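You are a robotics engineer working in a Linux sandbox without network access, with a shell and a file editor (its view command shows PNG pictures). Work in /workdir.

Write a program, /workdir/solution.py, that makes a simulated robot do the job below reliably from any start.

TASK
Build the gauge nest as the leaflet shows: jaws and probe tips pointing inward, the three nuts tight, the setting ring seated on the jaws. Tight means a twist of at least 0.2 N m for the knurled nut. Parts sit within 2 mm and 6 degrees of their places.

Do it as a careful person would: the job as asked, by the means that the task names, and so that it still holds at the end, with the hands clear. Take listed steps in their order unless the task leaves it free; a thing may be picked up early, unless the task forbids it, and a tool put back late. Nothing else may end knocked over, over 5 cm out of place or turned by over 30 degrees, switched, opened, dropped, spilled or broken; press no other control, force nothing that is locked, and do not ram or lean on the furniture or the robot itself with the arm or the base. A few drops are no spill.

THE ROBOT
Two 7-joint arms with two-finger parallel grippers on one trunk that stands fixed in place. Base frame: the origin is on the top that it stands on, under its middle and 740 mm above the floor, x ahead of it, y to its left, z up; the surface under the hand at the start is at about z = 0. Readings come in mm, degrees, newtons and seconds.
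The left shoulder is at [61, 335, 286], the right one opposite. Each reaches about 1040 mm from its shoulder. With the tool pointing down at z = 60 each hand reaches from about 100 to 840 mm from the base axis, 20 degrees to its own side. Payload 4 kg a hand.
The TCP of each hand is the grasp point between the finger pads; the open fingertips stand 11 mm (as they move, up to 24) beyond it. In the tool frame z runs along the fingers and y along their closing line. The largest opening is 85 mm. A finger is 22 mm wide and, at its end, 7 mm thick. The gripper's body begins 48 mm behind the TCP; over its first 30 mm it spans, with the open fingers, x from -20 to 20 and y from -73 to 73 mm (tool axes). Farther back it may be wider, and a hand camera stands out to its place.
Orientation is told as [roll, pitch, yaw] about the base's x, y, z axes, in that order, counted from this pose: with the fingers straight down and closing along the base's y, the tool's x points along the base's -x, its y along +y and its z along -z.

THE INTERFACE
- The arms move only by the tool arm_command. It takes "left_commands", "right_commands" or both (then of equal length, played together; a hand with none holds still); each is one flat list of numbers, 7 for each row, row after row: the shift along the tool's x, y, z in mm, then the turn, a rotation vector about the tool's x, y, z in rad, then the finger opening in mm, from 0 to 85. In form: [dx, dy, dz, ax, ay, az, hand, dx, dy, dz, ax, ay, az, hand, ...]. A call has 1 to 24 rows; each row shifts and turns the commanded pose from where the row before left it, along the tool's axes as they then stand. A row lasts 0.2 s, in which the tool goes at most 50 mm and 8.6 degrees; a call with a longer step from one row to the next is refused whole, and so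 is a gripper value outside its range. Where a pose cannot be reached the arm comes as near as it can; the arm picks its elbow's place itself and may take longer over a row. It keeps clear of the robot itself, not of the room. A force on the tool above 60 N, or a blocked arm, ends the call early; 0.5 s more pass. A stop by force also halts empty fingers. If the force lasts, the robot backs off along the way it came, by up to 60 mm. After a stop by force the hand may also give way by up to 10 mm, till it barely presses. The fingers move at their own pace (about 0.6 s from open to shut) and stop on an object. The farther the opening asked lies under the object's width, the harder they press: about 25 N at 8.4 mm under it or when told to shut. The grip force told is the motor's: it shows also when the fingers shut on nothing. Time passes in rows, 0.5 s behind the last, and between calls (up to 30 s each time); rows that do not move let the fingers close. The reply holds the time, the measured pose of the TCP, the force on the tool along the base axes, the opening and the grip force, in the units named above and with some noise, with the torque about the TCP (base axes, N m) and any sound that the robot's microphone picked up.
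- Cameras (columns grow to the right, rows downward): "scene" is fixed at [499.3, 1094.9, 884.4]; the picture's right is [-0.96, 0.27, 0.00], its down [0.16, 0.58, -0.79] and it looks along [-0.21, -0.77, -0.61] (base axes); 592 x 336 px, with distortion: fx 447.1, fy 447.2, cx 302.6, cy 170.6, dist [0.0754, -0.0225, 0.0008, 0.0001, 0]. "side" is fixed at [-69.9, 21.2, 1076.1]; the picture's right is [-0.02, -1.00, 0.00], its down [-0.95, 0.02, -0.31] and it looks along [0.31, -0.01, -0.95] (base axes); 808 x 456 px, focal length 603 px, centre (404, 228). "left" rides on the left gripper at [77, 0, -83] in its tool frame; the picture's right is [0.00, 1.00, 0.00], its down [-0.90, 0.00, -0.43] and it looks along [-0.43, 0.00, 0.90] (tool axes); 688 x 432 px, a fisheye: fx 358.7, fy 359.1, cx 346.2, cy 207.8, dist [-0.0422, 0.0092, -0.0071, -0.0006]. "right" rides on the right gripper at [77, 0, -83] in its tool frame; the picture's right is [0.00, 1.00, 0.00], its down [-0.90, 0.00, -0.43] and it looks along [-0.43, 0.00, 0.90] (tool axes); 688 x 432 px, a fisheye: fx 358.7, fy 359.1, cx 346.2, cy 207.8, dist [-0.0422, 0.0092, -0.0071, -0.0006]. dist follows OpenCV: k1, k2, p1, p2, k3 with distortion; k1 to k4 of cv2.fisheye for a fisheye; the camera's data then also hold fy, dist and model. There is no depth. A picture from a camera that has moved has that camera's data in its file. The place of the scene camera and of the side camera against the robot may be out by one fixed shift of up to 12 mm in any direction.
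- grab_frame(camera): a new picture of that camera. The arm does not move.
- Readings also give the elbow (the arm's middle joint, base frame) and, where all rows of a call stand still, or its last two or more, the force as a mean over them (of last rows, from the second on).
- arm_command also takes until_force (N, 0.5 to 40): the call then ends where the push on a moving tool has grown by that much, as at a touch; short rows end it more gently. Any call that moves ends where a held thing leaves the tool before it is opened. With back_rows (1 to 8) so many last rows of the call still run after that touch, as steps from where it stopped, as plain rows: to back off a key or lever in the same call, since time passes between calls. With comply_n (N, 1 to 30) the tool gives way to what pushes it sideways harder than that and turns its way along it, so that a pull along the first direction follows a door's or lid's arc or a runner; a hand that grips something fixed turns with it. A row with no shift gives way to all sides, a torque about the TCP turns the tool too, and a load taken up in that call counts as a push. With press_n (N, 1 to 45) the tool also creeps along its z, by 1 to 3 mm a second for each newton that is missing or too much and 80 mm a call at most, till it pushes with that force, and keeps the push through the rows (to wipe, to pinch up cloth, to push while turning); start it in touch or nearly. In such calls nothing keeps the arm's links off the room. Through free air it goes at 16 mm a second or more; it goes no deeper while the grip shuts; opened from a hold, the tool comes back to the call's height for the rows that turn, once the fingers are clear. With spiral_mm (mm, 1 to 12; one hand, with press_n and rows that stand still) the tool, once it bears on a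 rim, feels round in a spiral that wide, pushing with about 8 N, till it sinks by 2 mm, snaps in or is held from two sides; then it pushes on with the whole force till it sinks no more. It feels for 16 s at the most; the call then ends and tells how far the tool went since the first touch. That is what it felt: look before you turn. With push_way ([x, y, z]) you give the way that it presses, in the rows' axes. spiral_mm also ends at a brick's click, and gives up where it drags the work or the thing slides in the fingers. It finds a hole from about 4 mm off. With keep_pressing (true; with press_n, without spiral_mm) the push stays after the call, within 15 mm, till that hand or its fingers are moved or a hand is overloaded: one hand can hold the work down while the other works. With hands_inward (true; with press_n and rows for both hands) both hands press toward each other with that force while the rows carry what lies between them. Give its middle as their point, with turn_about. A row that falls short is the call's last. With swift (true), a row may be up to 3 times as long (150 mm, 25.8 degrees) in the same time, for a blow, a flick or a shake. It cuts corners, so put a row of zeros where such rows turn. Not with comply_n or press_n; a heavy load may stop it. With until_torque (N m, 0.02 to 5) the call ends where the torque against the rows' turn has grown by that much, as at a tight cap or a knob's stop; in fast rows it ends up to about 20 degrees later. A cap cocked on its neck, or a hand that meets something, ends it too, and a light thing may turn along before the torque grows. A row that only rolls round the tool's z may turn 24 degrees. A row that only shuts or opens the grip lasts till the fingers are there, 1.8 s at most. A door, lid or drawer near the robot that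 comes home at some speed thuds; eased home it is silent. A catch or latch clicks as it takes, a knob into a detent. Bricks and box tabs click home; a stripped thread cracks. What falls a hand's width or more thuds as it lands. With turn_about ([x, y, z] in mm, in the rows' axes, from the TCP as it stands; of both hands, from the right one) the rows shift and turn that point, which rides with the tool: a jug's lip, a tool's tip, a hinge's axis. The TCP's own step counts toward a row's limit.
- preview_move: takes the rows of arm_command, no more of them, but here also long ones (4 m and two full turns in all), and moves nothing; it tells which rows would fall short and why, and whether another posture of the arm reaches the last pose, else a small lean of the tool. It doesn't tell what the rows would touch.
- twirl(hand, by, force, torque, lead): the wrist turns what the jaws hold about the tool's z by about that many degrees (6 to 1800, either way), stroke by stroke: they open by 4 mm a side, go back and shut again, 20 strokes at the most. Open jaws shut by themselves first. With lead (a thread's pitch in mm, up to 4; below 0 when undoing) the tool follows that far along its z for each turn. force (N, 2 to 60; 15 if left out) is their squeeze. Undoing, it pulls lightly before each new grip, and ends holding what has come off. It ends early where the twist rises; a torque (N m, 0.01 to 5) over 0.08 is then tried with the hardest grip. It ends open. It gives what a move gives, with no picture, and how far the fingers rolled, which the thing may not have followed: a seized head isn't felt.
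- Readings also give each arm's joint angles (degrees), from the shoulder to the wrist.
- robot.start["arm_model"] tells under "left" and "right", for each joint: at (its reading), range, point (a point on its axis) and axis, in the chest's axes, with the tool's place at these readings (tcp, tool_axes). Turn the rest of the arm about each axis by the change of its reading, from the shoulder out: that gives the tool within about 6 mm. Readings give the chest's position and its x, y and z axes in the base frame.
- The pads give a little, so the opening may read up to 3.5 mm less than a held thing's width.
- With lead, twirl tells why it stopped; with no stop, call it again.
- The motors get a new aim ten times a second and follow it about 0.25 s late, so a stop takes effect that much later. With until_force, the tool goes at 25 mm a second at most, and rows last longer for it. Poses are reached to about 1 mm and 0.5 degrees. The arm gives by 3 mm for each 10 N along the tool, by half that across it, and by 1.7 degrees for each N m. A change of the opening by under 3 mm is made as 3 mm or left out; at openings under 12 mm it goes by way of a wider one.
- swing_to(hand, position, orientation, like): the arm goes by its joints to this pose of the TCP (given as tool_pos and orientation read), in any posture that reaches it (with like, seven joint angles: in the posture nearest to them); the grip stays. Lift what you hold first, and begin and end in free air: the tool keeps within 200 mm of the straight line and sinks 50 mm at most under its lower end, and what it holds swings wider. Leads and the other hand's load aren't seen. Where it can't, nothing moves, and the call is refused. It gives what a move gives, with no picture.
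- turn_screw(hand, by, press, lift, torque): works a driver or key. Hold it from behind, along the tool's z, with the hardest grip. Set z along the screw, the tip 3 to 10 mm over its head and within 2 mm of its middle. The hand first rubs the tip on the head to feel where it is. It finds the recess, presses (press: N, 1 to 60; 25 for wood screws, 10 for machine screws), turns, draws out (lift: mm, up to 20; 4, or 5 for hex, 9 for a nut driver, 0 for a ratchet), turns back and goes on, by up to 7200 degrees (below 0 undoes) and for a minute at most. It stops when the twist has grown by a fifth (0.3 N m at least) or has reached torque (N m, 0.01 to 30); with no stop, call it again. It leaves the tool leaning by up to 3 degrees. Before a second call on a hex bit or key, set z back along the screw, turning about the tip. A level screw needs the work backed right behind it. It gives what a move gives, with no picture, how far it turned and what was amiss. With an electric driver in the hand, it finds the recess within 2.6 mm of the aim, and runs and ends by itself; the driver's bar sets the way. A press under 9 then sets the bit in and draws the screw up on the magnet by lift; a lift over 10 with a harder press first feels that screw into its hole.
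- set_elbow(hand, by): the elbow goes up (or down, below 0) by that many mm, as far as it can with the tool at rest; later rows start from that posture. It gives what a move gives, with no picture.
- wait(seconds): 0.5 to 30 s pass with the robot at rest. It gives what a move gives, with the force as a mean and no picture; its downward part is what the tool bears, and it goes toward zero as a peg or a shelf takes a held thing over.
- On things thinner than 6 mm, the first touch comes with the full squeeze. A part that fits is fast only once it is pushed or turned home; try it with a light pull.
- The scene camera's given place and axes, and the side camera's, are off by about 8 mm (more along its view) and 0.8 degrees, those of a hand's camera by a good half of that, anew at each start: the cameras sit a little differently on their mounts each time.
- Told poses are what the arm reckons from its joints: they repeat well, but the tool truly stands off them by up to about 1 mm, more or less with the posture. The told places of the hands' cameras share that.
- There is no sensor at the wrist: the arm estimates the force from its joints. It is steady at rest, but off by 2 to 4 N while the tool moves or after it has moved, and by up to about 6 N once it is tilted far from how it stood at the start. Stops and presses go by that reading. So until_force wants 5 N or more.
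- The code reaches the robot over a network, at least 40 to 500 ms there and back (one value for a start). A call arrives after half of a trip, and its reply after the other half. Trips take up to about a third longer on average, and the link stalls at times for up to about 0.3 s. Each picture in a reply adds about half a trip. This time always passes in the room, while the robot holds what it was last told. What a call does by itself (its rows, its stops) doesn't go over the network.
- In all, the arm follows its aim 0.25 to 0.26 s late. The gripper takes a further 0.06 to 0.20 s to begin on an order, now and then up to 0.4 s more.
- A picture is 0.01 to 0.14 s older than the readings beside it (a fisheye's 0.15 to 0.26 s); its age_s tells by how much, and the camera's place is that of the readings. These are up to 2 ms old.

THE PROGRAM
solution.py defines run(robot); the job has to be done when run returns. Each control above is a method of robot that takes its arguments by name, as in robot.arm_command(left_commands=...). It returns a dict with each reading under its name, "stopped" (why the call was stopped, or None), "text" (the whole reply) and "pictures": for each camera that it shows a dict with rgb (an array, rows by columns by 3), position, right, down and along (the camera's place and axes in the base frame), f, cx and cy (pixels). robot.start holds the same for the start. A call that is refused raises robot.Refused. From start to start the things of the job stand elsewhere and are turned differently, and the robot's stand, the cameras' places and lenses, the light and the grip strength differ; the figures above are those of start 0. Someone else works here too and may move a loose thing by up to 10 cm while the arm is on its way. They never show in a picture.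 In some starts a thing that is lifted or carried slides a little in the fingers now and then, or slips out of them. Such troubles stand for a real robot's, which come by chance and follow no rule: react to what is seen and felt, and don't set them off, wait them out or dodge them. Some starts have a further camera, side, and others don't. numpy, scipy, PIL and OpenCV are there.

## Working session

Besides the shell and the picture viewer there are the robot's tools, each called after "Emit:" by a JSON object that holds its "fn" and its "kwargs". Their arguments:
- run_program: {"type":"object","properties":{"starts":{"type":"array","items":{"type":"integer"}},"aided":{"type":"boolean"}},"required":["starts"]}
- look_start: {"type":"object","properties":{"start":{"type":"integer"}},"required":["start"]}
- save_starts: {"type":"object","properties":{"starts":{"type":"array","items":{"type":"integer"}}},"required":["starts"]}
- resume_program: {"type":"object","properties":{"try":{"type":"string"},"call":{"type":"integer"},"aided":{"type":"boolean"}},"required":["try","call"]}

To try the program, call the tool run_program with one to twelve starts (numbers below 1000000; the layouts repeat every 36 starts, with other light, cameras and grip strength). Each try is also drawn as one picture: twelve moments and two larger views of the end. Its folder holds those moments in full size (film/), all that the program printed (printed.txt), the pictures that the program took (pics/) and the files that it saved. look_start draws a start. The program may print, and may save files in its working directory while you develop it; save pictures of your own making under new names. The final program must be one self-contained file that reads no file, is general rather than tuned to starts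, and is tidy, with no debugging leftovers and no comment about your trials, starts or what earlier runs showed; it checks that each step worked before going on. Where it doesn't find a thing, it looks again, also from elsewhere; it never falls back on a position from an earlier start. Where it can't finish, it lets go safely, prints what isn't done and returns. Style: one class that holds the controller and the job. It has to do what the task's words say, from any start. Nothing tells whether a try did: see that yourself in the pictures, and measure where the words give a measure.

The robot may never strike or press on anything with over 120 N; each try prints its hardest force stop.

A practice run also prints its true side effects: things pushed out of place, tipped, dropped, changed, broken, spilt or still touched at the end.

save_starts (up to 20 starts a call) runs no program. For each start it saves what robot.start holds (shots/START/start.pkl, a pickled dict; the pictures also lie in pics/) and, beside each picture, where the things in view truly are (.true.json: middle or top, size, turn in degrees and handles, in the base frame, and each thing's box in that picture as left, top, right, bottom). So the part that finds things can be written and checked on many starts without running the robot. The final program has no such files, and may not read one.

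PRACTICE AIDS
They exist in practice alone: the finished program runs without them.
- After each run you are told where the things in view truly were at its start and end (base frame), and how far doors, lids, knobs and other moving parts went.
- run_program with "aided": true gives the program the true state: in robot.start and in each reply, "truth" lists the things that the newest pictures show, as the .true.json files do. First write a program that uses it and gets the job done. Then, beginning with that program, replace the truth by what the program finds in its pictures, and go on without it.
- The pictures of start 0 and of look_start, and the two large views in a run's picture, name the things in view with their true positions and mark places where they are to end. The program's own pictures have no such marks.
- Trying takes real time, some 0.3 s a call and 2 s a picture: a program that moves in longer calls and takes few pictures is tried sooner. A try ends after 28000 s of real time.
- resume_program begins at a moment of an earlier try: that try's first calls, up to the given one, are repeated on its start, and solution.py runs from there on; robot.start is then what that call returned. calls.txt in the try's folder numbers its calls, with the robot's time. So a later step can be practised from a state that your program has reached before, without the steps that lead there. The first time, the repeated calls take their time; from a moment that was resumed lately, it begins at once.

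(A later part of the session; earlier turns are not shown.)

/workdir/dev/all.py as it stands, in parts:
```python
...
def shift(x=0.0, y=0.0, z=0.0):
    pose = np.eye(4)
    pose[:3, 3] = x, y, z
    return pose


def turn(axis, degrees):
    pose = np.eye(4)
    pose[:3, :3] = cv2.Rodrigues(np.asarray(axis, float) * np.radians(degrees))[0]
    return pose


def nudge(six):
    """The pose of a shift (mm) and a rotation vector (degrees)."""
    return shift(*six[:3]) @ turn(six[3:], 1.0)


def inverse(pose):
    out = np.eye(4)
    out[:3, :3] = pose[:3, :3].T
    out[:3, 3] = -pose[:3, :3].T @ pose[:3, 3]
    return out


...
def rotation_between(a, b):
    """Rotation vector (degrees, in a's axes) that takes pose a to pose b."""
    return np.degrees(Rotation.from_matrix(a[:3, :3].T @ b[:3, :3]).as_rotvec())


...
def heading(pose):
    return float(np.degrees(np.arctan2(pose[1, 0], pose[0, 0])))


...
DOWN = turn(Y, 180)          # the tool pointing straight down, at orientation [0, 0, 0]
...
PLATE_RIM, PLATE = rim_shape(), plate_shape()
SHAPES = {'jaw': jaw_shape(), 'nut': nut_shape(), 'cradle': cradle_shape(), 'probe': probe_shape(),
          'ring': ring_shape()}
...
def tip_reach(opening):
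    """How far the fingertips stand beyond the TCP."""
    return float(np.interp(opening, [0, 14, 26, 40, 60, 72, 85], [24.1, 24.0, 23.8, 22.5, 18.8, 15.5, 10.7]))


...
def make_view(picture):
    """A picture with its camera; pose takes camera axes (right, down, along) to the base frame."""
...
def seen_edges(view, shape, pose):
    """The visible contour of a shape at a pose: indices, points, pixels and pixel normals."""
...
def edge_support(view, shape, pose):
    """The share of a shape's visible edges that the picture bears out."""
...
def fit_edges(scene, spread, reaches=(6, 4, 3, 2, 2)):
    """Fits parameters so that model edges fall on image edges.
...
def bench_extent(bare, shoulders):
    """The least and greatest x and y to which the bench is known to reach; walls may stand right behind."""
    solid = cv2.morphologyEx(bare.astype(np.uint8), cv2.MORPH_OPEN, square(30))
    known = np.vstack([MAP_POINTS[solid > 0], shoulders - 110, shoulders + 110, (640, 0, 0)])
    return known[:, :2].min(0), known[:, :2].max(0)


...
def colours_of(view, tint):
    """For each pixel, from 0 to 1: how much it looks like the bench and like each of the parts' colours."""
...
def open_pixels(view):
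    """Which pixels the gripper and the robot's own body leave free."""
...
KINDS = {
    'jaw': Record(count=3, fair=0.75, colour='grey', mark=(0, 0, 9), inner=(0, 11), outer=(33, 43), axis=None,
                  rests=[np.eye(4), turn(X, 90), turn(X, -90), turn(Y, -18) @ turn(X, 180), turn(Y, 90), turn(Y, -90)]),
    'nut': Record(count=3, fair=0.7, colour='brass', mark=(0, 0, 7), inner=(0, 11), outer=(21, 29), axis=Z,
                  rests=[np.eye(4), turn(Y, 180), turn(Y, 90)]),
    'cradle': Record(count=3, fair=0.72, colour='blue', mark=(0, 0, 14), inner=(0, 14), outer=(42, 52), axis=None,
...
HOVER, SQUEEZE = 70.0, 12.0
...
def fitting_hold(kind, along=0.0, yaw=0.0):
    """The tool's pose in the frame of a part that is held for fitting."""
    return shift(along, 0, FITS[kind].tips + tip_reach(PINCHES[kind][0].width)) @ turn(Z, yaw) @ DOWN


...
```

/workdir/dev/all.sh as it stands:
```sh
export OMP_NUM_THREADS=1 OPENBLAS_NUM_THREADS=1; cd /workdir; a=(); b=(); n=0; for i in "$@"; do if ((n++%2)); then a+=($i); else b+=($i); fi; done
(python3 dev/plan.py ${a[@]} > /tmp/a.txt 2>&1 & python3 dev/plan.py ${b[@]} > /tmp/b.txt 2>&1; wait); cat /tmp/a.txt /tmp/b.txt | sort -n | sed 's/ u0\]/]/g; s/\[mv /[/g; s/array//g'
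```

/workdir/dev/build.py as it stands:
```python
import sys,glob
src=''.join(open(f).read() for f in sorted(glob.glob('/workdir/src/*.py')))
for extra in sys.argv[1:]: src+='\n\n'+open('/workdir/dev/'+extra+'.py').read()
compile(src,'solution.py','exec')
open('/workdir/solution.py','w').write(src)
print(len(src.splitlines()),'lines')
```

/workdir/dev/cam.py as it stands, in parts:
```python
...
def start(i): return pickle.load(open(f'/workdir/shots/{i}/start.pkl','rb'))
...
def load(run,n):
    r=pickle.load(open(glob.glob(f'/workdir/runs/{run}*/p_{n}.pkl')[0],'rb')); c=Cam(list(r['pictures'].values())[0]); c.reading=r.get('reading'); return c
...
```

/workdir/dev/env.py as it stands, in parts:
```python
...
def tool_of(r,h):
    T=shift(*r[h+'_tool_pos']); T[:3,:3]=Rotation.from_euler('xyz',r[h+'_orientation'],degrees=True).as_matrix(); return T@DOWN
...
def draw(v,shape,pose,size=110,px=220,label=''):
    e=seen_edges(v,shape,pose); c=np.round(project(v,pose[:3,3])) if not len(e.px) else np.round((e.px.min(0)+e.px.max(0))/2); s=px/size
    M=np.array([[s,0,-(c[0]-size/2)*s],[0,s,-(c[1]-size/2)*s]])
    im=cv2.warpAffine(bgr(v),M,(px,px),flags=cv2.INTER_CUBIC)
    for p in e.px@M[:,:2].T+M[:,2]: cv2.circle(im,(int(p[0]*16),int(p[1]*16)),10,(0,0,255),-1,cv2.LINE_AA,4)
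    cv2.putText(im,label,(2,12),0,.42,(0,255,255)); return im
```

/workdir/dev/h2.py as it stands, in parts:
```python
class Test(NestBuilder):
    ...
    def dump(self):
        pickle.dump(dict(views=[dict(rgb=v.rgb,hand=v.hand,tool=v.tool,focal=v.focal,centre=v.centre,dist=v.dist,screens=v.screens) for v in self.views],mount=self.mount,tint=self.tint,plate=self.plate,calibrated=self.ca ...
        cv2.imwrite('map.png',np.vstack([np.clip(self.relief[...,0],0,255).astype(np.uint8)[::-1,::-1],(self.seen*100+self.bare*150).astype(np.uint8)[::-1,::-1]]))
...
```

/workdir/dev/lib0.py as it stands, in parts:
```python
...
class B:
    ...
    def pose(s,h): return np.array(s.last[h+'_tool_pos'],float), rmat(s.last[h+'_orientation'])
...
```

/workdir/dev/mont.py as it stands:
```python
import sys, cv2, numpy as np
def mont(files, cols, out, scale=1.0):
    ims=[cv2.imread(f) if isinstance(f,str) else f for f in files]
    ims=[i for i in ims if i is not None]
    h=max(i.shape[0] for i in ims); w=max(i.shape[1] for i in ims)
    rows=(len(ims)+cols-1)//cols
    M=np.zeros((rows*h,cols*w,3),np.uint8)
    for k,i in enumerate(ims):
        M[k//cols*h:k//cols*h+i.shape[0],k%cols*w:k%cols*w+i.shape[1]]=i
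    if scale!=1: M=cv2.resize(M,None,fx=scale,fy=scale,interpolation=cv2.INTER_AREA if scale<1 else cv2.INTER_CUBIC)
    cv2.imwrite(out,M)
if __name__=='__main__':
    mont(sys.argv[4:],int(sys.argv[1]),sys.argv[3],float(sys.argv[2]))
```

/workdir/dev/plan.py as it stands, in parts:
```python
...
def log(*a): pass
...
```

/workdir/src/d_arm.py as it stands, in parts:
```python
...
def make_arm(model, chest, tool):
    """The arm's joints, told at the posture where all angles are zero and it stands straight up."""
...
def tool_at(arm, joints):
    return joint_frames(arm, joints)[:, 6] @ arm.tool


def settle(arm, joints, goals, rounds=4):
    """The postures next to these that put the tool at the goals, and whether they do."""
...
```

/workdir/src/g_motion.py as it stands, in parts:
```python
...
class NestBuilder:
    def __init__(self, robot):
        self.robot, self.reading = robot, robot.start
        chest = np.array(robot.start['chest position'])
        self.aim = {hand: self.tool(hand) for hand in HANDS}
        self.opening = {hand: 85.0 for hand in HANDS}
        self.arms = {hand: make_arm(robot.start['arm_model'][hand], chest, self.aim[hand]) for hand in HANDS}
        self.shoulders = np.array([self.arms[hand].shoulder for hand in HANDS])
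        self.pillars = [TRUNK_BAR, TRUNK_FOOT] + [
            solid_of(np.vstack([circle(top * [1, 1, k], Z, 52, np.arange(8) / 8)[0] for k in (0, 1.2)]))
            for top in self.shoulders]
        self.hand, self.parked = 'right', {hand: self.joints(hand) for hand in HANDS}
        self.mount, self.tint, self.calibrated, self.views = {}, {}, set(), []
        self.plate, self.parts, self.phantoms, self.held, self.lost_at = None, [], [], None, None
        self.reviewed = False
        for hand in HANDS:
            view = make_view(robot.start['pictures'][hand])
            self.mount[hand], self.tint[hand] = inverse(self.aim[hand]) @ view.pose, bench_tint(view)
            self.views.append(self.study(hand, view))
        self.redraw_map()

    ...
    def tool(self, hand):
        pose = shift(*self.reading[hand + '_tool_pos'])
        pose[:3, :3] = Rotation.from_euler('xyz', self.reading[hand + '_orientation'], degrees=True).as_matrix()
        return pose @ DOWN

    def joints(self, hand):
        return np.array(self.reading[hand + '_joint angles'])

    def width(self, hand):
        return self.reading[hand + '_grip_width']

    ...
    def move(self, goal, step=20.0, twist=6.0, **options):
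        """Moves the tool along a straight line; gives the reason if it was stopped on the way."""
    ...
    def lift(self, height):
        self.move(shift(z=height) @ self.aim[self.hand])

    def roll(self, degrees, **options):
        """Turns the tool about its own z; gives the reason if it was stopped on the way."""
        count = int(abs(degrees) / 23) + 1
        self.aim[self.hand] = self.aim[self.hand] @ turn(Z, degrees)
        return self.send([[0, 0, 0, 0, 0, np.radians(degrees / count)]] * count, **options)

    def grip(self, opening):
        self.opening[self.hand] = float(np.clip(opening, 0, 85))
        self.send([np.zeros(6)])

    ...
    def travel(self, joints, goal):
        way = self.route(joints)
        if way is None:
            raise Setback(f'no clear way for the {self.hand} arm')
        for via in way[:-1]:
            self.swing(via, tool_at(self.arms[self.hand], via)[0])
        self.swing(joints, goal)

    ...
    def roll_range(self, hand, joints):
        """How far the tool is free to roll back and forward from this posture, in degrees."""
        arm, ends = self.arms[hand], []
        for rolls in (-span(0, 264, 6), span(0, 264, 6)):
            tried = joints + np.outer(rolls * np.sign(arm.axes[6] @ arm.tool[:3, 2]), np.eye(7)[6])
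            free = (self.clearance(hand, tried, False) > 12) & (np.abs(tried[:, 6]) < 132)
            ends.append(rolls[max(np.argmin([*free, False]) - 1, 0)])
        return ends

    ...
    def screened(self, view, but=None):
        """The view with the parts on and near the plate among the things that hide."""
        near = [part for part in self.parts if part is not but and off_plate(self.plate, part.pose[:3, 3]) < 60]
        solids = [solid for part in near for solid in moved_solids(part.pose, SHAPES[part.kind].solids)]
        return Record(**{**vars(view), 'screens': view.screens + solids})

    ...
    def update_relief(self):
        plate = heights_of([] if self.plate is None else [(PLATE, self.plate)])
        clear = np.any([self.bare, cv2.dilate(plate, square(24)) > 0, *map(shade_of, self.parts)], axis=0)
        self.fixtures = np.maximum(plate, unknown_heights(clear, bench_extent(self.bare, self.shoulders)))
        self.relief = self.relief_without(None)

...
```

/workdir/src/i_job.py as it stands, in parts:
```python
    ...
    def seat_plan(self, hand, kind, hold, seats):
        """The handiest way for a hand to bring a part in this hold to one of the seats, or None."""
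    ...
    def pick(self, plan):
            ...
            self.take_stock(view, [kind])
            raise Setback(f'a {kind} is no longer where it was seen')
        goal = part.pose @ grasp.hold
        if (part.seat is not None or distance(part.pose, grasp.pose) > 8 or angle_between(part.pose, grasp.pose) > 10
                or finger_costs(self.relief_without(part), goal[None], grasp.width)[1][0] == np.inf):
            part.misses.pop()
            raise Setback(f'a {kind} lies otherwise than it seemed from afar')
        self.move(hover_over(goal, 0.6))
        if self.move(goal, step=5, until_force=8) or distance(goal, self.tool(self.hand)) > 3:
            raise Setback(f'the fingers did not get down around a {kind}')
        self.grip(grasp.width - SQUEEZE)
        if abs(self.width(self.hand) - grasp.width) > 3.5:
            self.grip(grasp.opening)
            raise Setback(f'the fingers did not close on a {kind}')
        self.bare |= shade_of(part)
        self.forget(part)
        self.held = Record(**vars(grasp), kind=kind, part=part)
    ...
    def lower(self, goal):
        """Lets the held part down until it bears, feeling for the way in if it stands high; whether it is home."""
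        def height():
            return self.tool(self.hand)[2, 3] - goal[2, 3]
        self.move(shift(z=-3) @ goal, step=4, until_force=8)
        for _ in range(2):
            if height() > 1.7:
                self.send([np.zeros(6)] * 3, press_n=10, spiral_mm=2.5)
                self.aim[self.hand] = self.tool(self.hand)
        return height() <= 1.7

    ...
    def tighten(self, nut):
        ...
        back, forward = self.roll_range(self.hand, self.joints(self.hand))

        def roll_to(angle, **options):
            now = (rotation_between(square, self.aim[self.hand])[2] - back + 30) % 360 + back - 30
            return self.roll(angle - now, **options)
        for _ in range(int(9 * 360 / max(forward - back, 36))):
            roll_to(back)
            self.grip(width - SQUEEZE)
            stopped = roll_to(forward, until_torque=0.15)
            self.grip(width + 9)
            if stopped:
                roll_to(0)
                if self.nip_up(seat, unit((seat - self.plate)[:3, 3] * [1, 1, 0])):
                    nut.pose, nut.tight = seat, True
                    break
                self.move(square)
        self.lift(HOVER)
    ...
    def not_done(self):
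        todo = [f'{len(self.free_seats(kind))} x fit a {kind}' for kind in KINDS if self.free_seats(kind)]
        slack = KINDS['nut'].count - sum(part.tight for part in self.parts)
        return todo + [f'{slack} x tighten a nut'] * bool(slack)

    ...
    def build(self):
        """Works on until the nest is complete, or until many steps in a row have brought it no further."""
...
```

```bash
cd /workdir && sed -i 's/(np.abs(tried\[:, 6\]) < 132)/(np.abs(tried[:, 6]) < 158)/' src/g_motion.py && cat > dev/h3.py <<'E'
import zlib, traceback, os
class Counted:
    def __init__(s,robot,n=0): s.r=robot; s.n=n; s.start=robot.start; s.Refused=robot.Refused
    def __getattr__(s,k):
        f=getattr(s.r,k)
        def call(**a): s.n+=1; return f(**a)
        return call
def six(A,B):
    D=inverse(A)@B; return np.r_[D[:3,3],rotation_between(A,B)].round(1)
class Test(NestBuilder):
    nv=0; tag=''
    def note(s,*a): log(f'[{s.robot.n} {s.reading["time"]:.0f}s]',*a)
    def state(s):
        h=s.hand; r=s.reading
        return f'F {np.round(r[h+"_contact_force"],0)} Mz {r[h+"_wrist_torque"][2]} w {s.width(h)} err {(s.tool(h)-s.aim[h])[:3,3].round(1)} {(r["stopped"] or "")[:50]}'
    def save(s):
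        d={k:v for k,v in vars(s).items() if k not in('robot','reading','views','relief','phantoms')}
        d['bare']=np.any([s.bare,*map(shade_of,s.parts)],0)
        strip=lambda p:Record(**{**vars(p),'view':None})
        d['parts']=[strip(p) for p in s.parts]; d['held']=s.held and Record(**{**vars(s.held),'part':strip(s.held.part)})
        d['last']={k:v for k,v in s.reading.items() if k.startswith(('left','right','time'))}
        os.makedirs('st',exist_ok=True); open(f'st/{s.robot.n}.pz','wb').write(zlib.compress(pickle.dumps(d),1))
    def next_step(s):
        s.save()
        try: return super().next_step()
        except Setback as e: s.note('SETBACK',e); raise
    def look(s):
        v=super().look(); v.n=s.robot.n; os.makedirs('vw',exist_ok=True)
        pickle.dump(dict(jpg=cv2.imencode('.png',v.rgb)[1],hand=v.hand,tool=v.tool,pose=v.pose,focal=v.focal,centre=v.centre,dist=v.dist,screens=v.screens,tint=s.tint[v.hand],plate=s.plate),open(f'vw/{v.n}.pkl','wb'))
        return v
    def heed(s,r):
        if 'leant' in r['text'] or 'out of reach' in r['text'] or 'sound' in r['text'].lower(): log('   TEXT',[(k,v) for k,v in r.items() if not k.startswith(('left_','right_','chest')) and k not in('text','pictures','truth')])
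        return super().heed(r)
    def inspect(s,point,reach,unlike=(),aside=0.0):
        v=super().inspect(point,reach,unlike,aside); s.note('inspect',s.hand,point.round(),reach,'->',v.tool[:3,3].round() if v else None); return v
    def calibrate(s):
        m=s.mount[s.hand]; ok=super().calibrate(); s.note('calibrate',s.hand,ok,six(m,s.mount[s.hand]),s.plate[:3,3],round(heading(s.plate),2)); return ok
    def get_bearings(s):
        super().get_bearings(); s.note('STOCK',' '.join(f'{p.kind[0]}({p.pose[0,3]:.0f},{p.pose[1,3]:.0f}){p.score:.2f}' for p in sorted(s.parts,key=lambda p:p.kind)),bench_extent(s.bare,s.shoulders))
    def park(s,h):
        n=s.robot.n; super().park(h)
        if s.robot.n>n: s.note('park',h,s.aim[h][:3,3].round(),s.joints(h))
    def refine(s,p,v):
        P=p.pose; super().refine(p,v); s.note(' refine',p.kind,six(P,p.pose),round(p.score,2),p.seat)
    def pick(s,p):
        g=p.grasp; s.note('PICK',p.hand,p.part.kind,p.part.pose[:3,3].round(),'tilt %.0f w %d cost %.0f'%(np.degrees(np.arccos(min(-(g.pose@g.hold)[2,2],1))),g.width,p.cost),'seat %d'%p.seating.seat if hasattr(p,'seating') else 'MOVE')
        super().pick(p); s.note(' lifted',s.state())
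    def measure_hold(s,v):
        H=s.held.hold
        try: super().measure_hold(v)
        finally: s.note(' hold',six(inverse(H),inverse(s.held.hold)),'sup %.2f'%edge_support(v,SHAPES[s.held.kind],v.tool@inverse(s.held.hold)))
    def sight_plate(s,v):
        P=super().sight_plate(v); s.note(' plate',six(s.plate,P),'sup %.2f'%edge_support(s.screened(v),PLATE,P)); return P
    def send(s,steps,**o):
        r=super().send(steps,**o)
        if 'spiral_mm' in o: s.note('  spiral',s.state(),s.reading['text'][:200].replace('\n',' '))
        if 'until_torque' in o: s.note('  stroke',s.state(),s.joints(s.hand).round())
        if 'until_force' in o and r: s.note('  touch',s.tool(s.hand)[:3,3],s.state())
        return r
    def lower(s,g):
        ok=super().lower(g); s.note(' lower',ok,six(g,s.tool(s.hand))); return ok
    def twist(s):
        t=super().twist(); s.note('  twist',s.state()); return t
    def sits(s,p,V):
        ok=super().sits(p,V); W=[s.screened(v,p) for v in V]; sh=SHAPES[p.kind]
        x,sup=fit_edges(lambda x:[(v,sh,p.pose@nudge(x)) for v in W],(2,2,2,3,3,3),(4,3,2,2))
        s.note(' sits',p.kind,ok,x.round(1),'%.2f'%(sup/KINDS[p.kind].fair),'share %.2f'%max(seen_edges(v,sh,p.pose).share for v in W)); return ok
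    def release(s,pose,seat=None):
        s.note(' release',pose[:3,3].round(),seat); return super().release(pose,seat)
def restore(robot,path,cls=Test):
    b=cls.__new__(cls); vars(b).update(pickle.loads(zlib.decompress(open(path,'rb').read())))
    b.robot,b.reading,b.views,b.phantoms=Counted(robot,int(path.split('/')[-1][:-3])),{**b.last,'stopped':None},[],[]
    b.redraw_map=b.update_relief
    b.update_relief(); return b
def run(robot):
    RESUME=open('/workdir/dev/resume.txt').read().strip()
    b=restore(robot,RESUME) if RESUME else Test(Counted(robot))
    try: b.build()
    except Exception: log(traceback.format_exc()); print(traceback.format_exc()[-600:])
    b.note('END',b.not_done(),'cpu',time.process_time())
E
: > dev/resume.txt; python3 dev/build.py base h3; bash dev/all.sh 19 31
```

```text
1919 lines
19 13s dq5924 j Lj Lj[t14 w49 c55] Lj n n n[t0 w26 c32] Ln(210) r198 Lc Lc[t14 w46 c41] Lc c[t0 w46 c48] Lc p p p[t14 w69 c87] Lp Lr[t14 w80 c41] Lr OK
31 7s dq3838 <no clear way for the right arm>[] [288.2, -238.39999999999998] 
```

Emit:
{"fn": "run_program", "kwargs": {"starts": [9]}}

```text
start 9: the program ran to its end; ended at 1903 s after 1006 calls; force stops 0; side effects: none; picture: runs/012_start9/film.png
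truly, at the start (base frame, mm): stepped jaw middle [95.0, -146.0, 12.0], turned -31.0 degrees; probe cradle middle [422.0, -555.0, 18.0], turned 171.0 degrees; gauge probe middle [178.0, -364.0, 7.0], turned -6.0 degrees; stepped jaw middle [467.0, -258.0, 12.0], turned -116.0 degrees; probe cradle middle [162.0, -632.0, 18.0], turned 174.0 degrees; gauge probe middle [437.0, -419.0, 7.0], turned 79.0 degrees; stepped jaw middle [460.0, -21.0, 12.0], turned -83.0 degrees; probe cradle middle [386.0, -322.0, 18.0], turned 25.0 degrees; gauge probe middle [169.0, -552.0, 7.0], turned 125.0 degrees; setting ring middle [331.0, -437.0, 13.0], turned -116.0 degrees; knurled nut middle [415.0, -658.0, 7.0], turned 74.0 degrees; knurled nut middle [314.0, -310.0, 7.0], turned 136.0 degrees; knurled nut middle [275.0, -732.0, 7.0], turned 34.0 degrees; leaflet middle [633.0, -224.0, 133.0], turned -90.0 degrees; probe rest middle [293.0, -582.0, 11.0], turned -90.0 degrees; rubber boot middle [393.0, 128.0, 35.0], turned 180.0 degrees
truly, at the end (base frame, mm): stepped jaw middle [390.0, -189.0, 23.0], turned 0.0 degrees; probe cradle middle [422.0, -555.0, 18.0], turned 171.0 degrees; gauge probe middle [178.0, -364.0, 7.0], turned -6.0 degrees; stepped jaw middle [312.0, -143.0, 24.0], turned 120.0 degrees; probe cradle middle [162.0, -632.0, 18.0], turned 174.0 degrees; gauge probe middle [437.0, -419.0, 7.0], turned 79.0 degrees; stepped jaw middle [312.0, -233.0, 24.0], turned -121.0 degrees; probe cradle middle [386.0, -322.0, 18.0], turned 25.0 degrees; gauge probe middle [169.0, -552.0, 7.0], turned 125.0 degrees; setting ring middle [331.0, -437.0, 13.0], turned -116.0 degrees; knurled nut middle [402.0, -188.0, 33.0], turned -138.0 degrees; knurled nut middle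 [257.0, -371.0, 7.0], turned -134.0 degrees; knurled nut middle [302.0, -108.0, 26.0], turned 22.0 degrees; outer race middle [263.0, 510.0, 13.0], turned -78.0 degrees; ball cage middle [368.0, 510.0, 9.0], turned -98.0 degrees; inner race middle [400.0, 425.0, 17.0], turned -70.0 degrees
Setback: a nut is not on its seat
Setback: a nut is not on its seat
Setback: a nut does not draw tight
Setback: a nut does not draw tight
Setback: a nut does not draw tight
Setback: a nut lies otherwise than it seemed from afar
Setback: a nut is not on its seat
Setback: a nut is no longer where it was seen
Setback: a nut lies otherwise than it seemed from afar
Setback: a nut lies otherwise than it seemed from afar
Setback: a nut is not on its seat
Setback: a nut lies otherwise than it seemed from afar
Setback: a nut is not on its seat
Setback: a nut lies otherwise than it seemed from afar
Not done: 2 x fit a nut; 3 x fit a cradle; 3 x fit a probe; 1 x fit a ring; 2 x tighten a nut
```

```bash
cd /workdir; grep -v stroke runs/012_start9/log.txt | head -95 | cut -c1-190; grep stroke runs/012_start9/log.txt | head -14 | cut -c1-170
```

```text
[5 27s] park left [350. 330. 320.] [ -91.7   -7.4  -80.7  104.5   -7.5   76.9 -167.4]
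[8 31s] inspect right [ 800. -620.    0.] 430 -> [ 667. -620.  305.]
[12 50s] inspect right [580. 176.   0.] 350 -> [562.  46. 228.]
[15 58s] inspect right [580. 176.   0.] 260 -> [555. 133. 159.]
[18 66s] inspect right [580. 176.   0.] 350 -> [532.  56. 228.]
[18 66s] calibrate right False [0. 0. 0. 0. 0. 0.] [580. 176.   0.] 0.0
[21 74s] inspect right [220. 220.   0.] 430 -> [287. 106. 305.]
[24 79s] inspect right [ 332. -190.    0.] 350 -> [ 462. -208.  229.]
[27 87s] inspect right [ 332. -190.    0.] 260 -> [ 331. -190.  166.]
[30 95s] inspect right [ 332. -190.    0.] 350 -> [380. -69. 228.]
[30 95s] calibrate right True [-2.3  2.5 -0.   0.4  0.1  0.3] [ 337.48 -188.25    0.  ] -0.19
[33 116s] inspect right [ 280. -420.    0.] 430 -> [ 280. -372.  328.]
[36 125s] inspect right [ 160. -700.    0.] 430 -> [ 202. -676.  328.]
[40 137s] inspect right [ 120. -200.    0.] 430 -> [  79. -175.  328.]
[40 137s] STOCK c(386,-323)1.24 c(421,-555)1.03 c(161,-631)1.18 j(467,-256)1.17 j(461,-22)1.09 j(93,-145)1.13 n(315,-310)1.21 n(414,-658)1.25 n(275,-732)1.25 p(435,-420)1.35 p(171,-554)1.69 
[40 137s] PICK right jaw [461. -22.   0.] tilt 0 w 22 cost 72 seat 2
[41 157s] park left [311. 475. 320.] [ 51.7 -13.   69.1 107.6  12.6  77.4 164. ]
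[45 164s]  refine jaw [0.1 0.7 0.  0.  0.  0.2] 1.17 None
[49 171s]  lifted F [ 1. -0. -0.] Mz -0.13 w 22.0 err [ 0.2 -0.3 -0.1] 
[53 176s]  hold [-0.6  0.1  1.1  0.   0.5  0.2] sup 0.94
[53 176s]  plate [ 0.1 -0.3  0.4 -0.1 -0.1  0.1] sup 0.86
[55 180s]   touch [ 310.5 -235.6   37.8] F [1. 0. 2.] Mz -0.04 w 22.0 err [0. 0. 0.] stopped in row 8 (right hand): the force on the to
[55 180s]  lower True [-0.3  0.1 -0.2  0.1 -0.1  0.2]
[55 180s]  release [ 311. -234.   12.] 2
[59 184s]  sits jaw True [ 0.  -0.6 -0.5 -1.6  0.5  0.3] 1.07 share 1.00
[59 184s] PICK right jaw [ 467. -256.    0.] tilt 0 w 22 cost 57 seat 1
[63 189s]  refine jaw [-1.8 -0.1  0.   0.   0.   0.1] 1.13 None
[67 197s]  lifted F [ 0. -1.  0.] Mz -0.22 w 22.0 err [-0.1 -0.4  0.5] 
[71 207s]  hold [-0.3 -0.1  1.   0.   0.3 -0.1] sup 0.84
[71 207s]  plate [ 0.1  0.1  0.4 -0.1  0.1  0.1] sup 0.93
[73 211s]   touch [ 310.5 -140.7   37.6] F [0. 1. 2.] Mz -0.08 w 22.0 err [0. 0. 0.] stopped in row 8 (right hand): the force on the to
[73 211s]  lower True [-0.4 -0.   0.2  0.2 -0.2 -0.2]
[73 211s]  release [ 311. -143.   12.] 1
[77 215s]  sits jaw True [-0.2 -0.4 -0.7 -0.6  0.   0.7] 1.07 share 1.00
[77 215s] PICK left jaw [  93. -145.    0.] tilt 0 w 22 cost 149 seat 0
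[79 231s] park right [ 135. -753.  320.] [-104.4   20.2  -34.7   83.3   11.3   80.1  169.4]
[83 238s] inspect left [ 337. -188.    0.] 350 -> [ 257. -291.  228.]
[86 246s] inspect left [ 337. -188.    0.] 260 -> [ 338. -187.  166.]
[89 254s] inspect left [ 337. -188.    0.] 350 -> [ 388. -277.  166.]
[89 254s] calibrate left True [-2.6  2.3 -1.  -0.4  0.1 -0.2] [ 337.48 -188.25    0.  ] -0.19
[94 271s]  refine jaw [-1.5 -0.3  0.   0.   0.   0.3] 0.95 None
[98 279s]  lifted F [ 0. -2. -2.] Mz -0.16 w 22.0 err [-0.3 -0.1  0.3] 
[102 284s]  hold [-0.5 -0.5  0.9  0.   0.3  0.2] sup 0.86
[102 284s]  plate [ 0.4  0.4  0.  -0.  -0.   0.3] sup 0.87
[104 288s]   touch [ 391.8 -188.7   38. ] F [-0. -2.  1.] Mz 0.0 w 22.0 err [0. 0. 0.] stopped in row 8 (left hand): the force on the too
[104 288s]  lower True [ 0.1 -0.4 -0.5 -0.  -0.2  0.2]
[104 288s]  release [ 390. -188.   12.] 0
[108 292s]  sits jaw True [ 0.1  0.8  0.4 -0.2  0.9 -0.5] 0.95 share 1.00
[108 292s] PICK left nut [ 315. -310.    0.] tilt 0 w 26 cost 39 seat 2
[112 300s]  refine nut [-0.2  0.4  0.   0.   0.  -0. ] 0.93 None
[116 308s]  lifted F [-0. -2.  0.] Mz -0.08 w 25.6 err [ 0.1  0.5 -0.2] 
[120 313s]  hold [ 2.4  0.5 -2.5  0.  -1.4 -0. ] sup 0.68
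[120 313s]  plate [0.2 0.2 0.7 0.  0.1 0.2] sup 0.89
[122 316s]  lower True [ 0.  -0.4  0.3 -0.  -0.1  0. ]
[123 318s]  release [ 306. -243.   33.] 2
[127 322s]  sits nut False [ 0.9  0.4  0.6 -0.1  0.4  0. ] 0.26 share 1.00
[127 322s] SETBACK a nut is not on its seat
[130 325s] inspect left [ 306. -243.    0.] 300 -> [ 292. -249.  201.]
[133 333s] inspect left [ 306. -243.    0.] 300 -> [ 317. -252.  201.]
[133 333s]  refine nut [ 2.5 -0.1  0.   0.   0.   0. ] 1.03 None
[133 333s] PICK right nut [ 414. -658.    0.] tilt 0 w 26 cost 123 seat 1
[135 347s] park left [311. 475. 320.] [ 52.3 -13.3  69.5 107.7  13.   77.4 163.9]
[140 354s]  refine nut [ 1.1  1.   0.   0.   0.  -0. ] 1.14 None
[144 362s]  lifted F [0. 0. 1.] Mz -0.15 w 25.6 err [-0.3  0.3 -0.3] 
[148 368s]  hold [ 2.9 -0.  -2.5  0.  -1.  -0. ] sup 0.77
[148 368s]  plate [ 0.5  0.1  1.  -0.1  0.   0.1] sup 0.87
[150 372s]   touch [ 305.  -130.5   64.4] F [-0.  0.  3.] Mz -0.02 w 25.6 err [0. 0. 0.] stopped in row 3 (right hand): the force on the to
[150 372s]  lower True [0.1 0.2 0.2 0.1 0.1 0.2]
[151 373s]  release [ 306. -133.   33.] 1
[155 377s]  sits nut False [-1.4  0.4 -0.7  0.3 -0.4 -0. ] 0.34 share 1.00
[155 377s] SETBACK a nut is not on its seat
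[158 381s] inspect right [ 306. -133.    0.] 300 -> [ 302. -123.  204.]
[161 389s] inspect right [ 306. -133.    0.] 300 -> [ 317. -134.  204.]
[161 389s]  refine nut [-0.7  0.8  0.   0.   0.   0. ] 1.13 None
[161 389s] PICK right nut [340. -91.  12.] tilt 0 w 26 cost 13 seat 0
[165 396s]  refine nut [ 0.5  0.4  0.   0.   0.  -0. ] 1.01 None
[169 404s]  lifted F [-1. -1.  1.] Mz -0.19 w 25.6 err [-0.4  0.3  0.1] 
[173 408s]  hold [-0.  -0.1  1.2 -0.   0.5  0. ] sup 0.78
[173 408s]  plate [-0.3  0.   0.6  0.   0.   0. ] sup 0.81
[175 411s]  lower True [-0.1 -0.2 -0.   0.1  0.1 -0.1]
[176 412s]  release [ 401. -188.   32.] 0
[180 417s]  sits nut True [ 0.4 -0.7 -1.8 -0.6  0.1 -0. ] 1.24 share 1.00
[184 421s]  plate [-0.1  0.1  0.2  0.   0.   0.1] sup 0.93
[207 480s]   twist F [-1.  1.  2.] Mz 0.02 w 24.9 err [-0.3  0.4 -0.2] 
[209 482s]   twist F [-0.  1.  2.] Mz -0.03 w 35.5 err [-0.4  0.4 -0.3] 
[213 490s]   twist F [ 0. -1.  1.] Mz -0.03 w 24.9 err [-0.2  0.3 -0.3] 
[215 493s]   twist F [ 0. -1.  1.] Mz -0.07 w 35.5 err [-0.2  0.2 -0.3] 
[219 501s]   twist F [ 3. -3.  1.] Mz -0.07 w 24.9 err [ 0.   0.5 -0.2] 
[221 504s]   twist F [ 1. -0.  1.] Mz -0.24 w 35.5 err [-0.9  1.1 -0.3] 
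[231 522s]   twist F [-0. -0.  3.] Mz -0.02 w 25.6 err [-0.5  0.3 -0.1] 
[233 525s]   twist F [-1. -0.  3.] Mz -0.03 w 35.1 err [-0.5  0.3 -0.1] 
[237 533s]   twist F [-4. -3.  2.] Mz -0.14 w 25.6 err [-0.7  0.5 -0.6] 
[239 536s]   twist F [-1. -1.  2.] Mz -0.07 w 35.1 err [-0.2  1.   0.1] 
[243 544s]   twist F [ 0. -3.  2.] Mz -0.06 w 25.6 err [-0.2  0.5  0.1] 
[245 547s]   twist F [-1. -0.  2.] Mz -0.03 w 35.1 err [-0.3  0.9  0.2] 
[189 433s]   stroke F [-1. -0.  2.] Mz -0.06 w 24.9 err [ 0.1 -0.2 -0.2]  [  62.   43.   59.  122.  -54.   47. -101.]
[193 445s]   stroke F [4. 1. 2.] Mz -0.03 w 25.3 err [ 0.4  0.2 -0.7]  [  63.   44.   60.  122.  -55.   48. -100.]
[197 458s]   stroke F [-0.  1.  1.] Mz -0.03 w 25.6 err [ 0.1  0.  -1.1]  [  63.   44.   60.  121.  -55.   48. -100.]
[201 469s]   stroke F [-0.  1.  3.] Mz -0.02 w 25.6 err [0. 0. 0.] stopped in row 5 (right hand): the torque grew by  [  7.  33. -21. 119.  22.  31.  48.]
[225 513s]   stroke F [ 1. -1.  2.] Mz -0.09 w 25.3 err [0. 0. 0.] stopped in row 7 (right hand): the torque grew by  [ 18.  32.  -5. 120.   6.  29.   9.]
[249 559s]   stroke F [-0. -4.  2.] Mz -0.17 w 24.9 err [ 0.1 -0.2 -0.4]  [ 64.  45.  62. 122. -56.  50. -99.]
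[253 572s]   stroke F [-0. -4.  3.] Mz -0.06 w 24.9 err [ 0.4  0.3 -0.3]  [  63.   45.   61.  121.  -55.   49. -100.]
[257 583s]   stroke F [0. 0. 1.] Mz -0.28 w 24.9 err [0. 0. 0.] stopped in row 12 (right hand): the torque grew by [ 40.  33.  24. 120. -25.  32. -66.]
[281 624s]   stroke F [-2. -0.  2.] Mz -0.31 w 24.9 err [0. 0. 0.] stopped in row 2 (right hand): the torque grew by  [-14.  45. -54. 119.  53.  45.  87.]
[305 666s]   stroke F [-1.  0.  2.] Mz -0.34 w 24.9 err [0. 0. 0.] stopped in row 1 (right hand): the torque grew by  [-14.  46. -56. 118.  55.  47.  98.]
[336 717s]   stroke F [ 0. -1.  1.] Mz -0.1 w 14.1 err [0. 0. 0.] stopped in row 2 (right hand): the held thing left [-17.  48. -60. 118.  57.  50.  89.]
[360 760s]   stroke F [-1. -1.  2.] Mz -0.18 w 24.9 err [0. 0. 0.] stopped in row 2 (right hand): the torque grew by  [-12.  44. -51. 118.  51.  44.  87.]
[384 802s]   stroke F [-2. -0.  1.] Mz -0.39 w 24.9 err [0. 0. 0.] stopped in row 2 (right hand): the torque grew by  [-12.  44. -52. 119.  52.  44.  98.]
[408 843s]   stroke F [-3. -1.  9.] Mz -0.09 w 14.1 err [0. 0. 0.] stopped in row 2 (right hand): the torque grew by  [-15.  46. -56. 118.  54.  47.  99.]
```

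```bash
cd /workdir && sed -n '/^\[249 /,/^\[420 /p' runs/012_start9/log.txt | cut -c1-120 | sed 's/stopped in row/row/; s/(right hand)//' | head -52; grep TEXT runs/012_start9/log.txt | head -3 | cut -c1-300; tail -1 runs/012_start9/log.txt
```

```text
[249 559s]   stroke F [-0. -4.  2.] Mz -0.17 w 24.9 err [ 0.1 -0.2 -0.4]  [ 64.  45.  62. 122. -56.  50. -99.]
[253 572s]   stroke F [-0. -4.  3.] Mz -0.06 w 24.9 err [ 0.4  0.3 -0.3]  [  63.   45.   61.  121.  -55.   49. -100.]
[257 583s]   stroke F [0. 0. 1.] Mz -0.28 w 24.9 err [0. 0. 0.] row 12 : the torque grew by [ 40.
[263 594s]   twist F [1. 1. 1.] Mz 0.03 w 24.9 err [ 0.1  0.3 -0.3] 
[265 596s]   twist F [-0. -1.  1.] Mz -0.14 w 34.8 err [ 0.1  0.3 -0.4] 
[269 604s]   twist F [ 0. -1.  2.] Mz -0.38 w 24.9 err [ 0.2  0.2 -0.3] 
[271 607s]   twist F [ 0. -0.  2.] Mz -0.12 w 34.8 err [ 0.2  0.2 -0.4] 
[275 615s]   twist F [-0.  0.  2.] Mz 0.11 w 25.3 err [ 0.   0.2 -0.8] 
[277 617s]   twist F [-0.  0.  2.] Mz 0.03 w 34.8 err [ 0.   0.2 -0.9] 
[281 624s]   stroke F [-2. -0.  2.] Mz -0.31 w 24.9 err [0. 0. 0.] row 2 : the torque grew by  [-
[287 636s]   twist F [ 0. -2.  2.] Mz -0.39 w 25.3 err [ 2.1 -0.4 -0.2] 
[289 638s]   twist F [ 0. -0.  1.] Mz -0.21 w 34.8 err [ 2.1 -0.4 -0.2] 
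[293 646s]   twist F [ 0. -1.  3.] Mz -0.38 w 25.3 err [ 2.  -0.4  0.1] 
[295 649s]   twist F [0. 1. 2.] Mz -0.11 w 34.8 err [1.6 0.4 0.2] 
[299 657s]   twist F [-1. -4.  2.] Mz -0.16 w 25.3 err [ 1.6 -0.1 -0.2] 
[301 660s]   twist F [-0. -1.  2.] Mz -0.1 w 34.8 err [ 2.   0.8 -0.1] 
[305 666s]   stroke F [-1.  0.  2.] Mz -0.34 w 24.9 err [0. 0. 0.] row 1 : the torque grew by  [-
[311 678s]   twist F [ 0. -0.  2.] Mz 0.03 w 24.9 err [ 1.3 -0.3  0.4] 
[313 680s]   twist F [0. 0. 1.] Mz -0.06 w 34.8 err [ 1.4 -0.2  0.3] 
[317 688s]   twist F [-1. -2.  4.] Mz 0.1 w 24.9 err [ 0.9 -0.1  0.4] 
[319 691s]   twist F [-0. -2.  2.] Mz -0.02 w 34.8 err [1.7 0.7 0.5] 
[323 699s]   twist F [-2. -2.  3.] Mz -0.41 w 25.3 err [0.6 0.5 0.3] 
[325 702s]   twist F [-0.  1.  2.] Mz -0.02 w 34.8 err [1.1 1.2 0.4] 
[327 705s] SETBACK a nut does not draw tight
[331 708s]  plate [-0.2  0.1  0.3  0.   0.   0. ] sup 0.94
[336 717s]   stroke F [ 0. -1.  1.] Mz -0.1 w 14.1 err [0. 0. 0.] row 2 : the held thing left [-1
[342 729s]   twist F [2. 0. 2.] Mz -0.02 w 24.9 err [-0.1  0.3 -0.5] 
[344 732s]   twist F [1. 0. 2.] Mz -0.1 w 34.8 err [ 0.4  1.3 -0.3] 
[348 739s]   twist F [ 1. -5.  2.] Mz 0.01 w 25.3 err [ 0.2  0.1 -0.8] 
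[350 743s]   twist F [-0. -2.  3.] Mz -0.02 w 34.8 err [ 0.1  0.1 -0.9] 
[354 750s]   twist F [-1. -4.  3.] Mz -0.35 w 25.3 err [ 0.6  0.2 -1. ] 
[356 753s]   twist F [-1. -1.  1.] Mz -0.05 w 34.8 err [-0.1  1.6 -0.6] 
[360 760s]   stroke F [-1. -1.  2.] Mz -0.18 w 24.9 err [0. 0. 0.] row 2 : the torque grew by  [-
[366 772s]   twist F [-1. -1.  1.] Mz -0.37 w 25.3 err [1.  0.1 0. ] 
[368 774s]   twist F [ 0. -1.  1.] Mz -0.09 w 34.8 err [1.3 0.2 0.1] 
[372 782s]   twist F [ 2. -0.  1.] Mz -0.07 w 25.3 err [ 1.6  0.  -0.4] 
[374 784s]   twist F [1. 0. 1.] Mz -0.13 w 34.8 err [ 1.6  0.4 -0.1] 
[378 792s]   twist F [-0. -1.  2.] Mz -0.26 w 25.3 err [ 1.2 -0.1 -0.3] 
[380 795s]   twist F [-0.  1.  2.] Mz 0.02 w 34.8 err [ 1.2 -0.1 -0.3] 
[384 802s]   stroke F [-2. -0.  1.] Mz -0.39 w 24.9 err [0. 0. 0.] row 2 : the torque grew by  [-
[390 813s]   twist F [-0. -1.  2.] Mz -0.18 w 25.3 err [ 1.6 -0.2  0.2] 
[392 816s]   twist F [-0.  0.  2.] Mz 0.02 w 34.8 err [ 1.6 -0.2  0.2] 
[396 824s]   twist F [-1.  0.  3.] Mz -0.31 w 25.3 err [1.4 0.  0.2] 
[398 826s]   twist F [-0.  1.  3.] Mz -0.11 w 34.8 err [1.1 0.6 0.2] 
[402 834s]   twist F [-1. -2.  2.] Mz -0.09 w 25.3 err [1.2 0.1 0.5] 
[404 836s]   twist F [ 0. -0.  1.] Mz -0.07 w 34.8 err [1.9 0.7 0.5] 
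[408 843s]   stroke F [-3. -1.  9.] Mz -0.09 w 14.1 err [0. 0. 0.] row 2 : the torque grew by  [-
[414 855s]   twist F [2. 3. 3.] Mz -0.3 w 25.3 err [ 1.2  0.1 -2.1] 
[416 858s]   twist F [1. 1. 2.] Mz -0.07 w 34.8 err [ 0.9 -0.7 -2.6] 
[420 865s]   twist F [0. 1. 1.] Mz -0.03 w 25.3 err [0. 0. 0.] 
[1006 1903s] END ['2 x fit a nut', '3 x fit a cradle', '3 x fit a probe', '1 x fit a ring', '2 x tighten a nut'] cpu 79.817850083
```

```bash
cd /workdir && cat >> dev/env.py <<'E'
def load_view(run,n):
    d=pickle.load(open(f'/workdir/runs/{run}/vw/{n}.pkl','rb'))
    v=make_view(dict(rgb=cv2.imdecode(d['jpg'],1),right=X,down=Y,along=Z,position=(0,0,0),f=d['focal'][0],fy=d['focal'][1],cx=d['centre'][0],cy=d['centre'][1],dist=d['dist'],model='fisheye'))
    v.hand,v.tool,v.screens,v.pose,v.plate=d['hand'],d['tool'],d['screens'],d['pose'],d['plate']
    v.colours,v.free=colours_of(v,d['tint']),open_pixels(v); return v
E
cat > dev/q.py <<'E'
exec(open('/workdir/dev/env.py').read())
ims=[]
for n in (120,148,173):
    v=load_view('012_start9',n); H=inverse(fitting_hold('nut'))
    for dz in (0,-2.5):
        pl=lambda x:v.tool@H@nudge([x[0],x[1],x[2]+dz,0,x[3],0])
        x,s=fit_edges(lambda x:[(v,SHAPES['nut'],pl(x))],(2,.5,.01,2),(7,4,3,2,2))
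        ims.append(draw(v,SHAPES['nut'],pl(x),size=120,px=300,label=f'{n} {x.round(1)} {dz} {s:.2f}'))
mont(ims,6,'v/m.png')
st=start(9); arm=make_arm(st['arm_model']['right'],np.array(st['chest position']),tool_of(st,'right'))
q=np.array([[-14.,46,-56,118,55,47,98]]); T=tool_at(arm,q)[0]
for a in range(1,14):
    q,_=settle(arm,q,T@turn(Z,a*24),3)
    if a%3==1: print(a*24,q.round())
E
python3 dev/q.py
```

```text
24 [[-11.  43. -51. 118.  51.  43.  78.]]
96 [[ -0.  36. -33. 119.  34.  35.  21.]]
168 [[ 13.  32. -13. 119.  14.  30. -31.]]
240 [[ 28.  31.   7. 120.  -7.  29. -83.]]
312 [[  43.   33.   27.  120.  -27.   32. -134.]]
```

View /workdir/v/m.png

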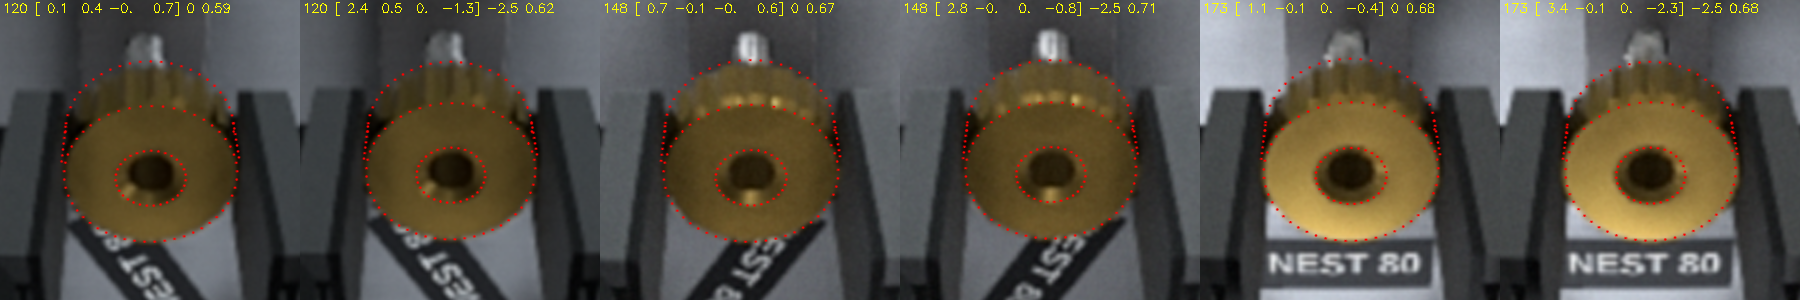

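```bash
cd /workdir && cat > dev/h4.py <<'E'
def run(robot):
    s=restore(robot,'/workdir/runs/012_start9/st/180.pz'); nut=[p for p in s.parts if p.kind=='nut' and p.seat is not None][0]
    hold=fitting_hold('nut'); plan=s.seat_plan('right','nut',hold,[nut.seat]); s.grip(35)
    s.travel(plan.joints,shift(z=HOVER)@s.plate@plan.place@hold)
    seat=s.sight_plate(s.look())@plan.place
    square=seat@shift(z=9+1.6+tip_reach(26))@DOWN
    log('q',s.joints('right')); s.move(square); log('q',s.joints('right'))
    for d in (-24,-24,-24,-24,48,48,48,48,-96): s.roll(d); log('roll',d,s.joints('right').tolist(),s.state())
    s.roll(-72)
    for k in range(14):
        s.grip(14); st=s.roll(144 if k<13 else 72,until_torque=0.22); s.grip(35)
        now=rotation_between(square,s.aim['right'])[2]; s.roll(-72-now if k<13 else -now)
    hold=shift(*seat[:3,:3].T@(3*X))@shift(z=-1.5)@hold; n=0
    for k in range(16):
        s.move(seat@turn(Z,15)@hold); s.grip(12); M=[s.reading['right_wrist_torque'][2]]; W=[s.width('right')]
        for a in range(12,-16,-3):
            s.move(seat@turn(Z,a)@hold); M.append(s.reading['right_wrist_torque'][2]); W.append(s.width('right'))
        f=s.reading['right_gripper_force']; s.grip(35); log('deep',np.round(np.array(M)*100).astype(int),s.reading['right_wrist_torque'][2],'w',min(W),max(W),f); n+=min(M)<-0.33
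        if n>=3: break
    for th in (0.25,0.25,0.3,0.3):
        s.move(seat@turn(Z,15)@hold); s.grip(12); m=s.reading['right_wrist_torque'][2]; st=s.move(seat@turn(Z,-15)@hold,twist=1.5,until_torque=th); log('   ',th,m,st); s.grip(35); log('   ',s.state())
    s.lift(70)
E
python3 dev/build.py base h3 h4
```

```text
1943 lines
```

Emit:
{"fn": "resume_program", "kwargs": {"try": "012_start9", "call": 180}}

```text
start 9: the program ran to its end; ended at 814 s after 296 calls; force stops 0; side effects: none; picture: runs/013_start9/film.png
truly, at the start (base frame, mm): stepped jaw middle [95.0, -146.0, 12.0], turned -31.0 degrees; probe cradle middle [422.0, -555.0, 18.0], turned 171.0 degrees; gauge probe middle [178.0, -364.0, 7.0], turned -6.0 degrees; stepped jaw middle [467.0, -258.0, 12.0], turned -116.0 degrees; probe cradle middle [162.0, -632.0, 18.0], turned 174.0 degrees; gauge probe middle [437.0, -419.0, 7.0], turned 79.0 degrees; stepped jaw middle [460.0, -21.0, 12.0], turned -83.0 degrees; probe cradle middle [386.0, -322.0, 18.0], turned 25.0 degrees; gauge probe middle [169.0, -552.0, 7.0], turned 125.0 degrees; setting ring middle [331.0, -437.0, 13.0], turned -116.0 degrees; knurled nut middle [415.0, -658.0, 7.0], turned 74.0 degrees; knurled nut middle [314.0, -310.0, 7.0], turned 136.0 degrees; knurled nut middle [275.0, -732.0, 7.0], turned 34.0 degrees; leaflet middle [633.0, -224.0, 133.0], turned -90.0 degrees; probe rest middle [293.0, -582.0, 11.0], turned -90.0 degrees; rubber boot middle [393.0, 128.0, 35.0], turned 180.0 degrees
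truly, at the end (base frame, mm): stepped jaw middle [390.0, -189.0, 24.0], turned 0.0 degrees; probe cradle middle [422.0, -555.0, 18.0], turned 171.0 degrees; gauge probe middle [178.0, -364.0, 7.0], turned -6.0 degrees; stepped jaw middle [312.0, -143.0, 24.0], turned 120.0 degrees; probe cradle middle [162.0, -632.0, 18.0], turned 174.0 degrees; gauge probe middle [437.0, -419.0, 7.0], turned 79.0 degrees; stepped jaw middle [312.0, -234.0, 24.0], turned -120.0 degrees; probe cradle middle [386.0, -322.0, 18.0], turned 25.0 degrees; gauge probe middle [169.0, -552.0, 7.0], turned 125.0 degrees; setting ring middle [331.0, -437.0, 13.0], turned -116.0 degrees; knurled nut middle [402.0, -188.0, 33.0], turned -129.0 degrees; knurled nut middle [257.0, -371.0, 7.0], turned -134.0 degrees; knurled nut middle [275.0, -732.0, 7.0], turned 34.0 degrees; leaflet middle [633.0, -224.0, 133.0], turned -90.0 degrees; outer race middle [263.0, 510.0, 13.0], turned -78.0 degrees; ball cage middle [368.0, 510.0, 9.0], turned -98.0 degrees
```

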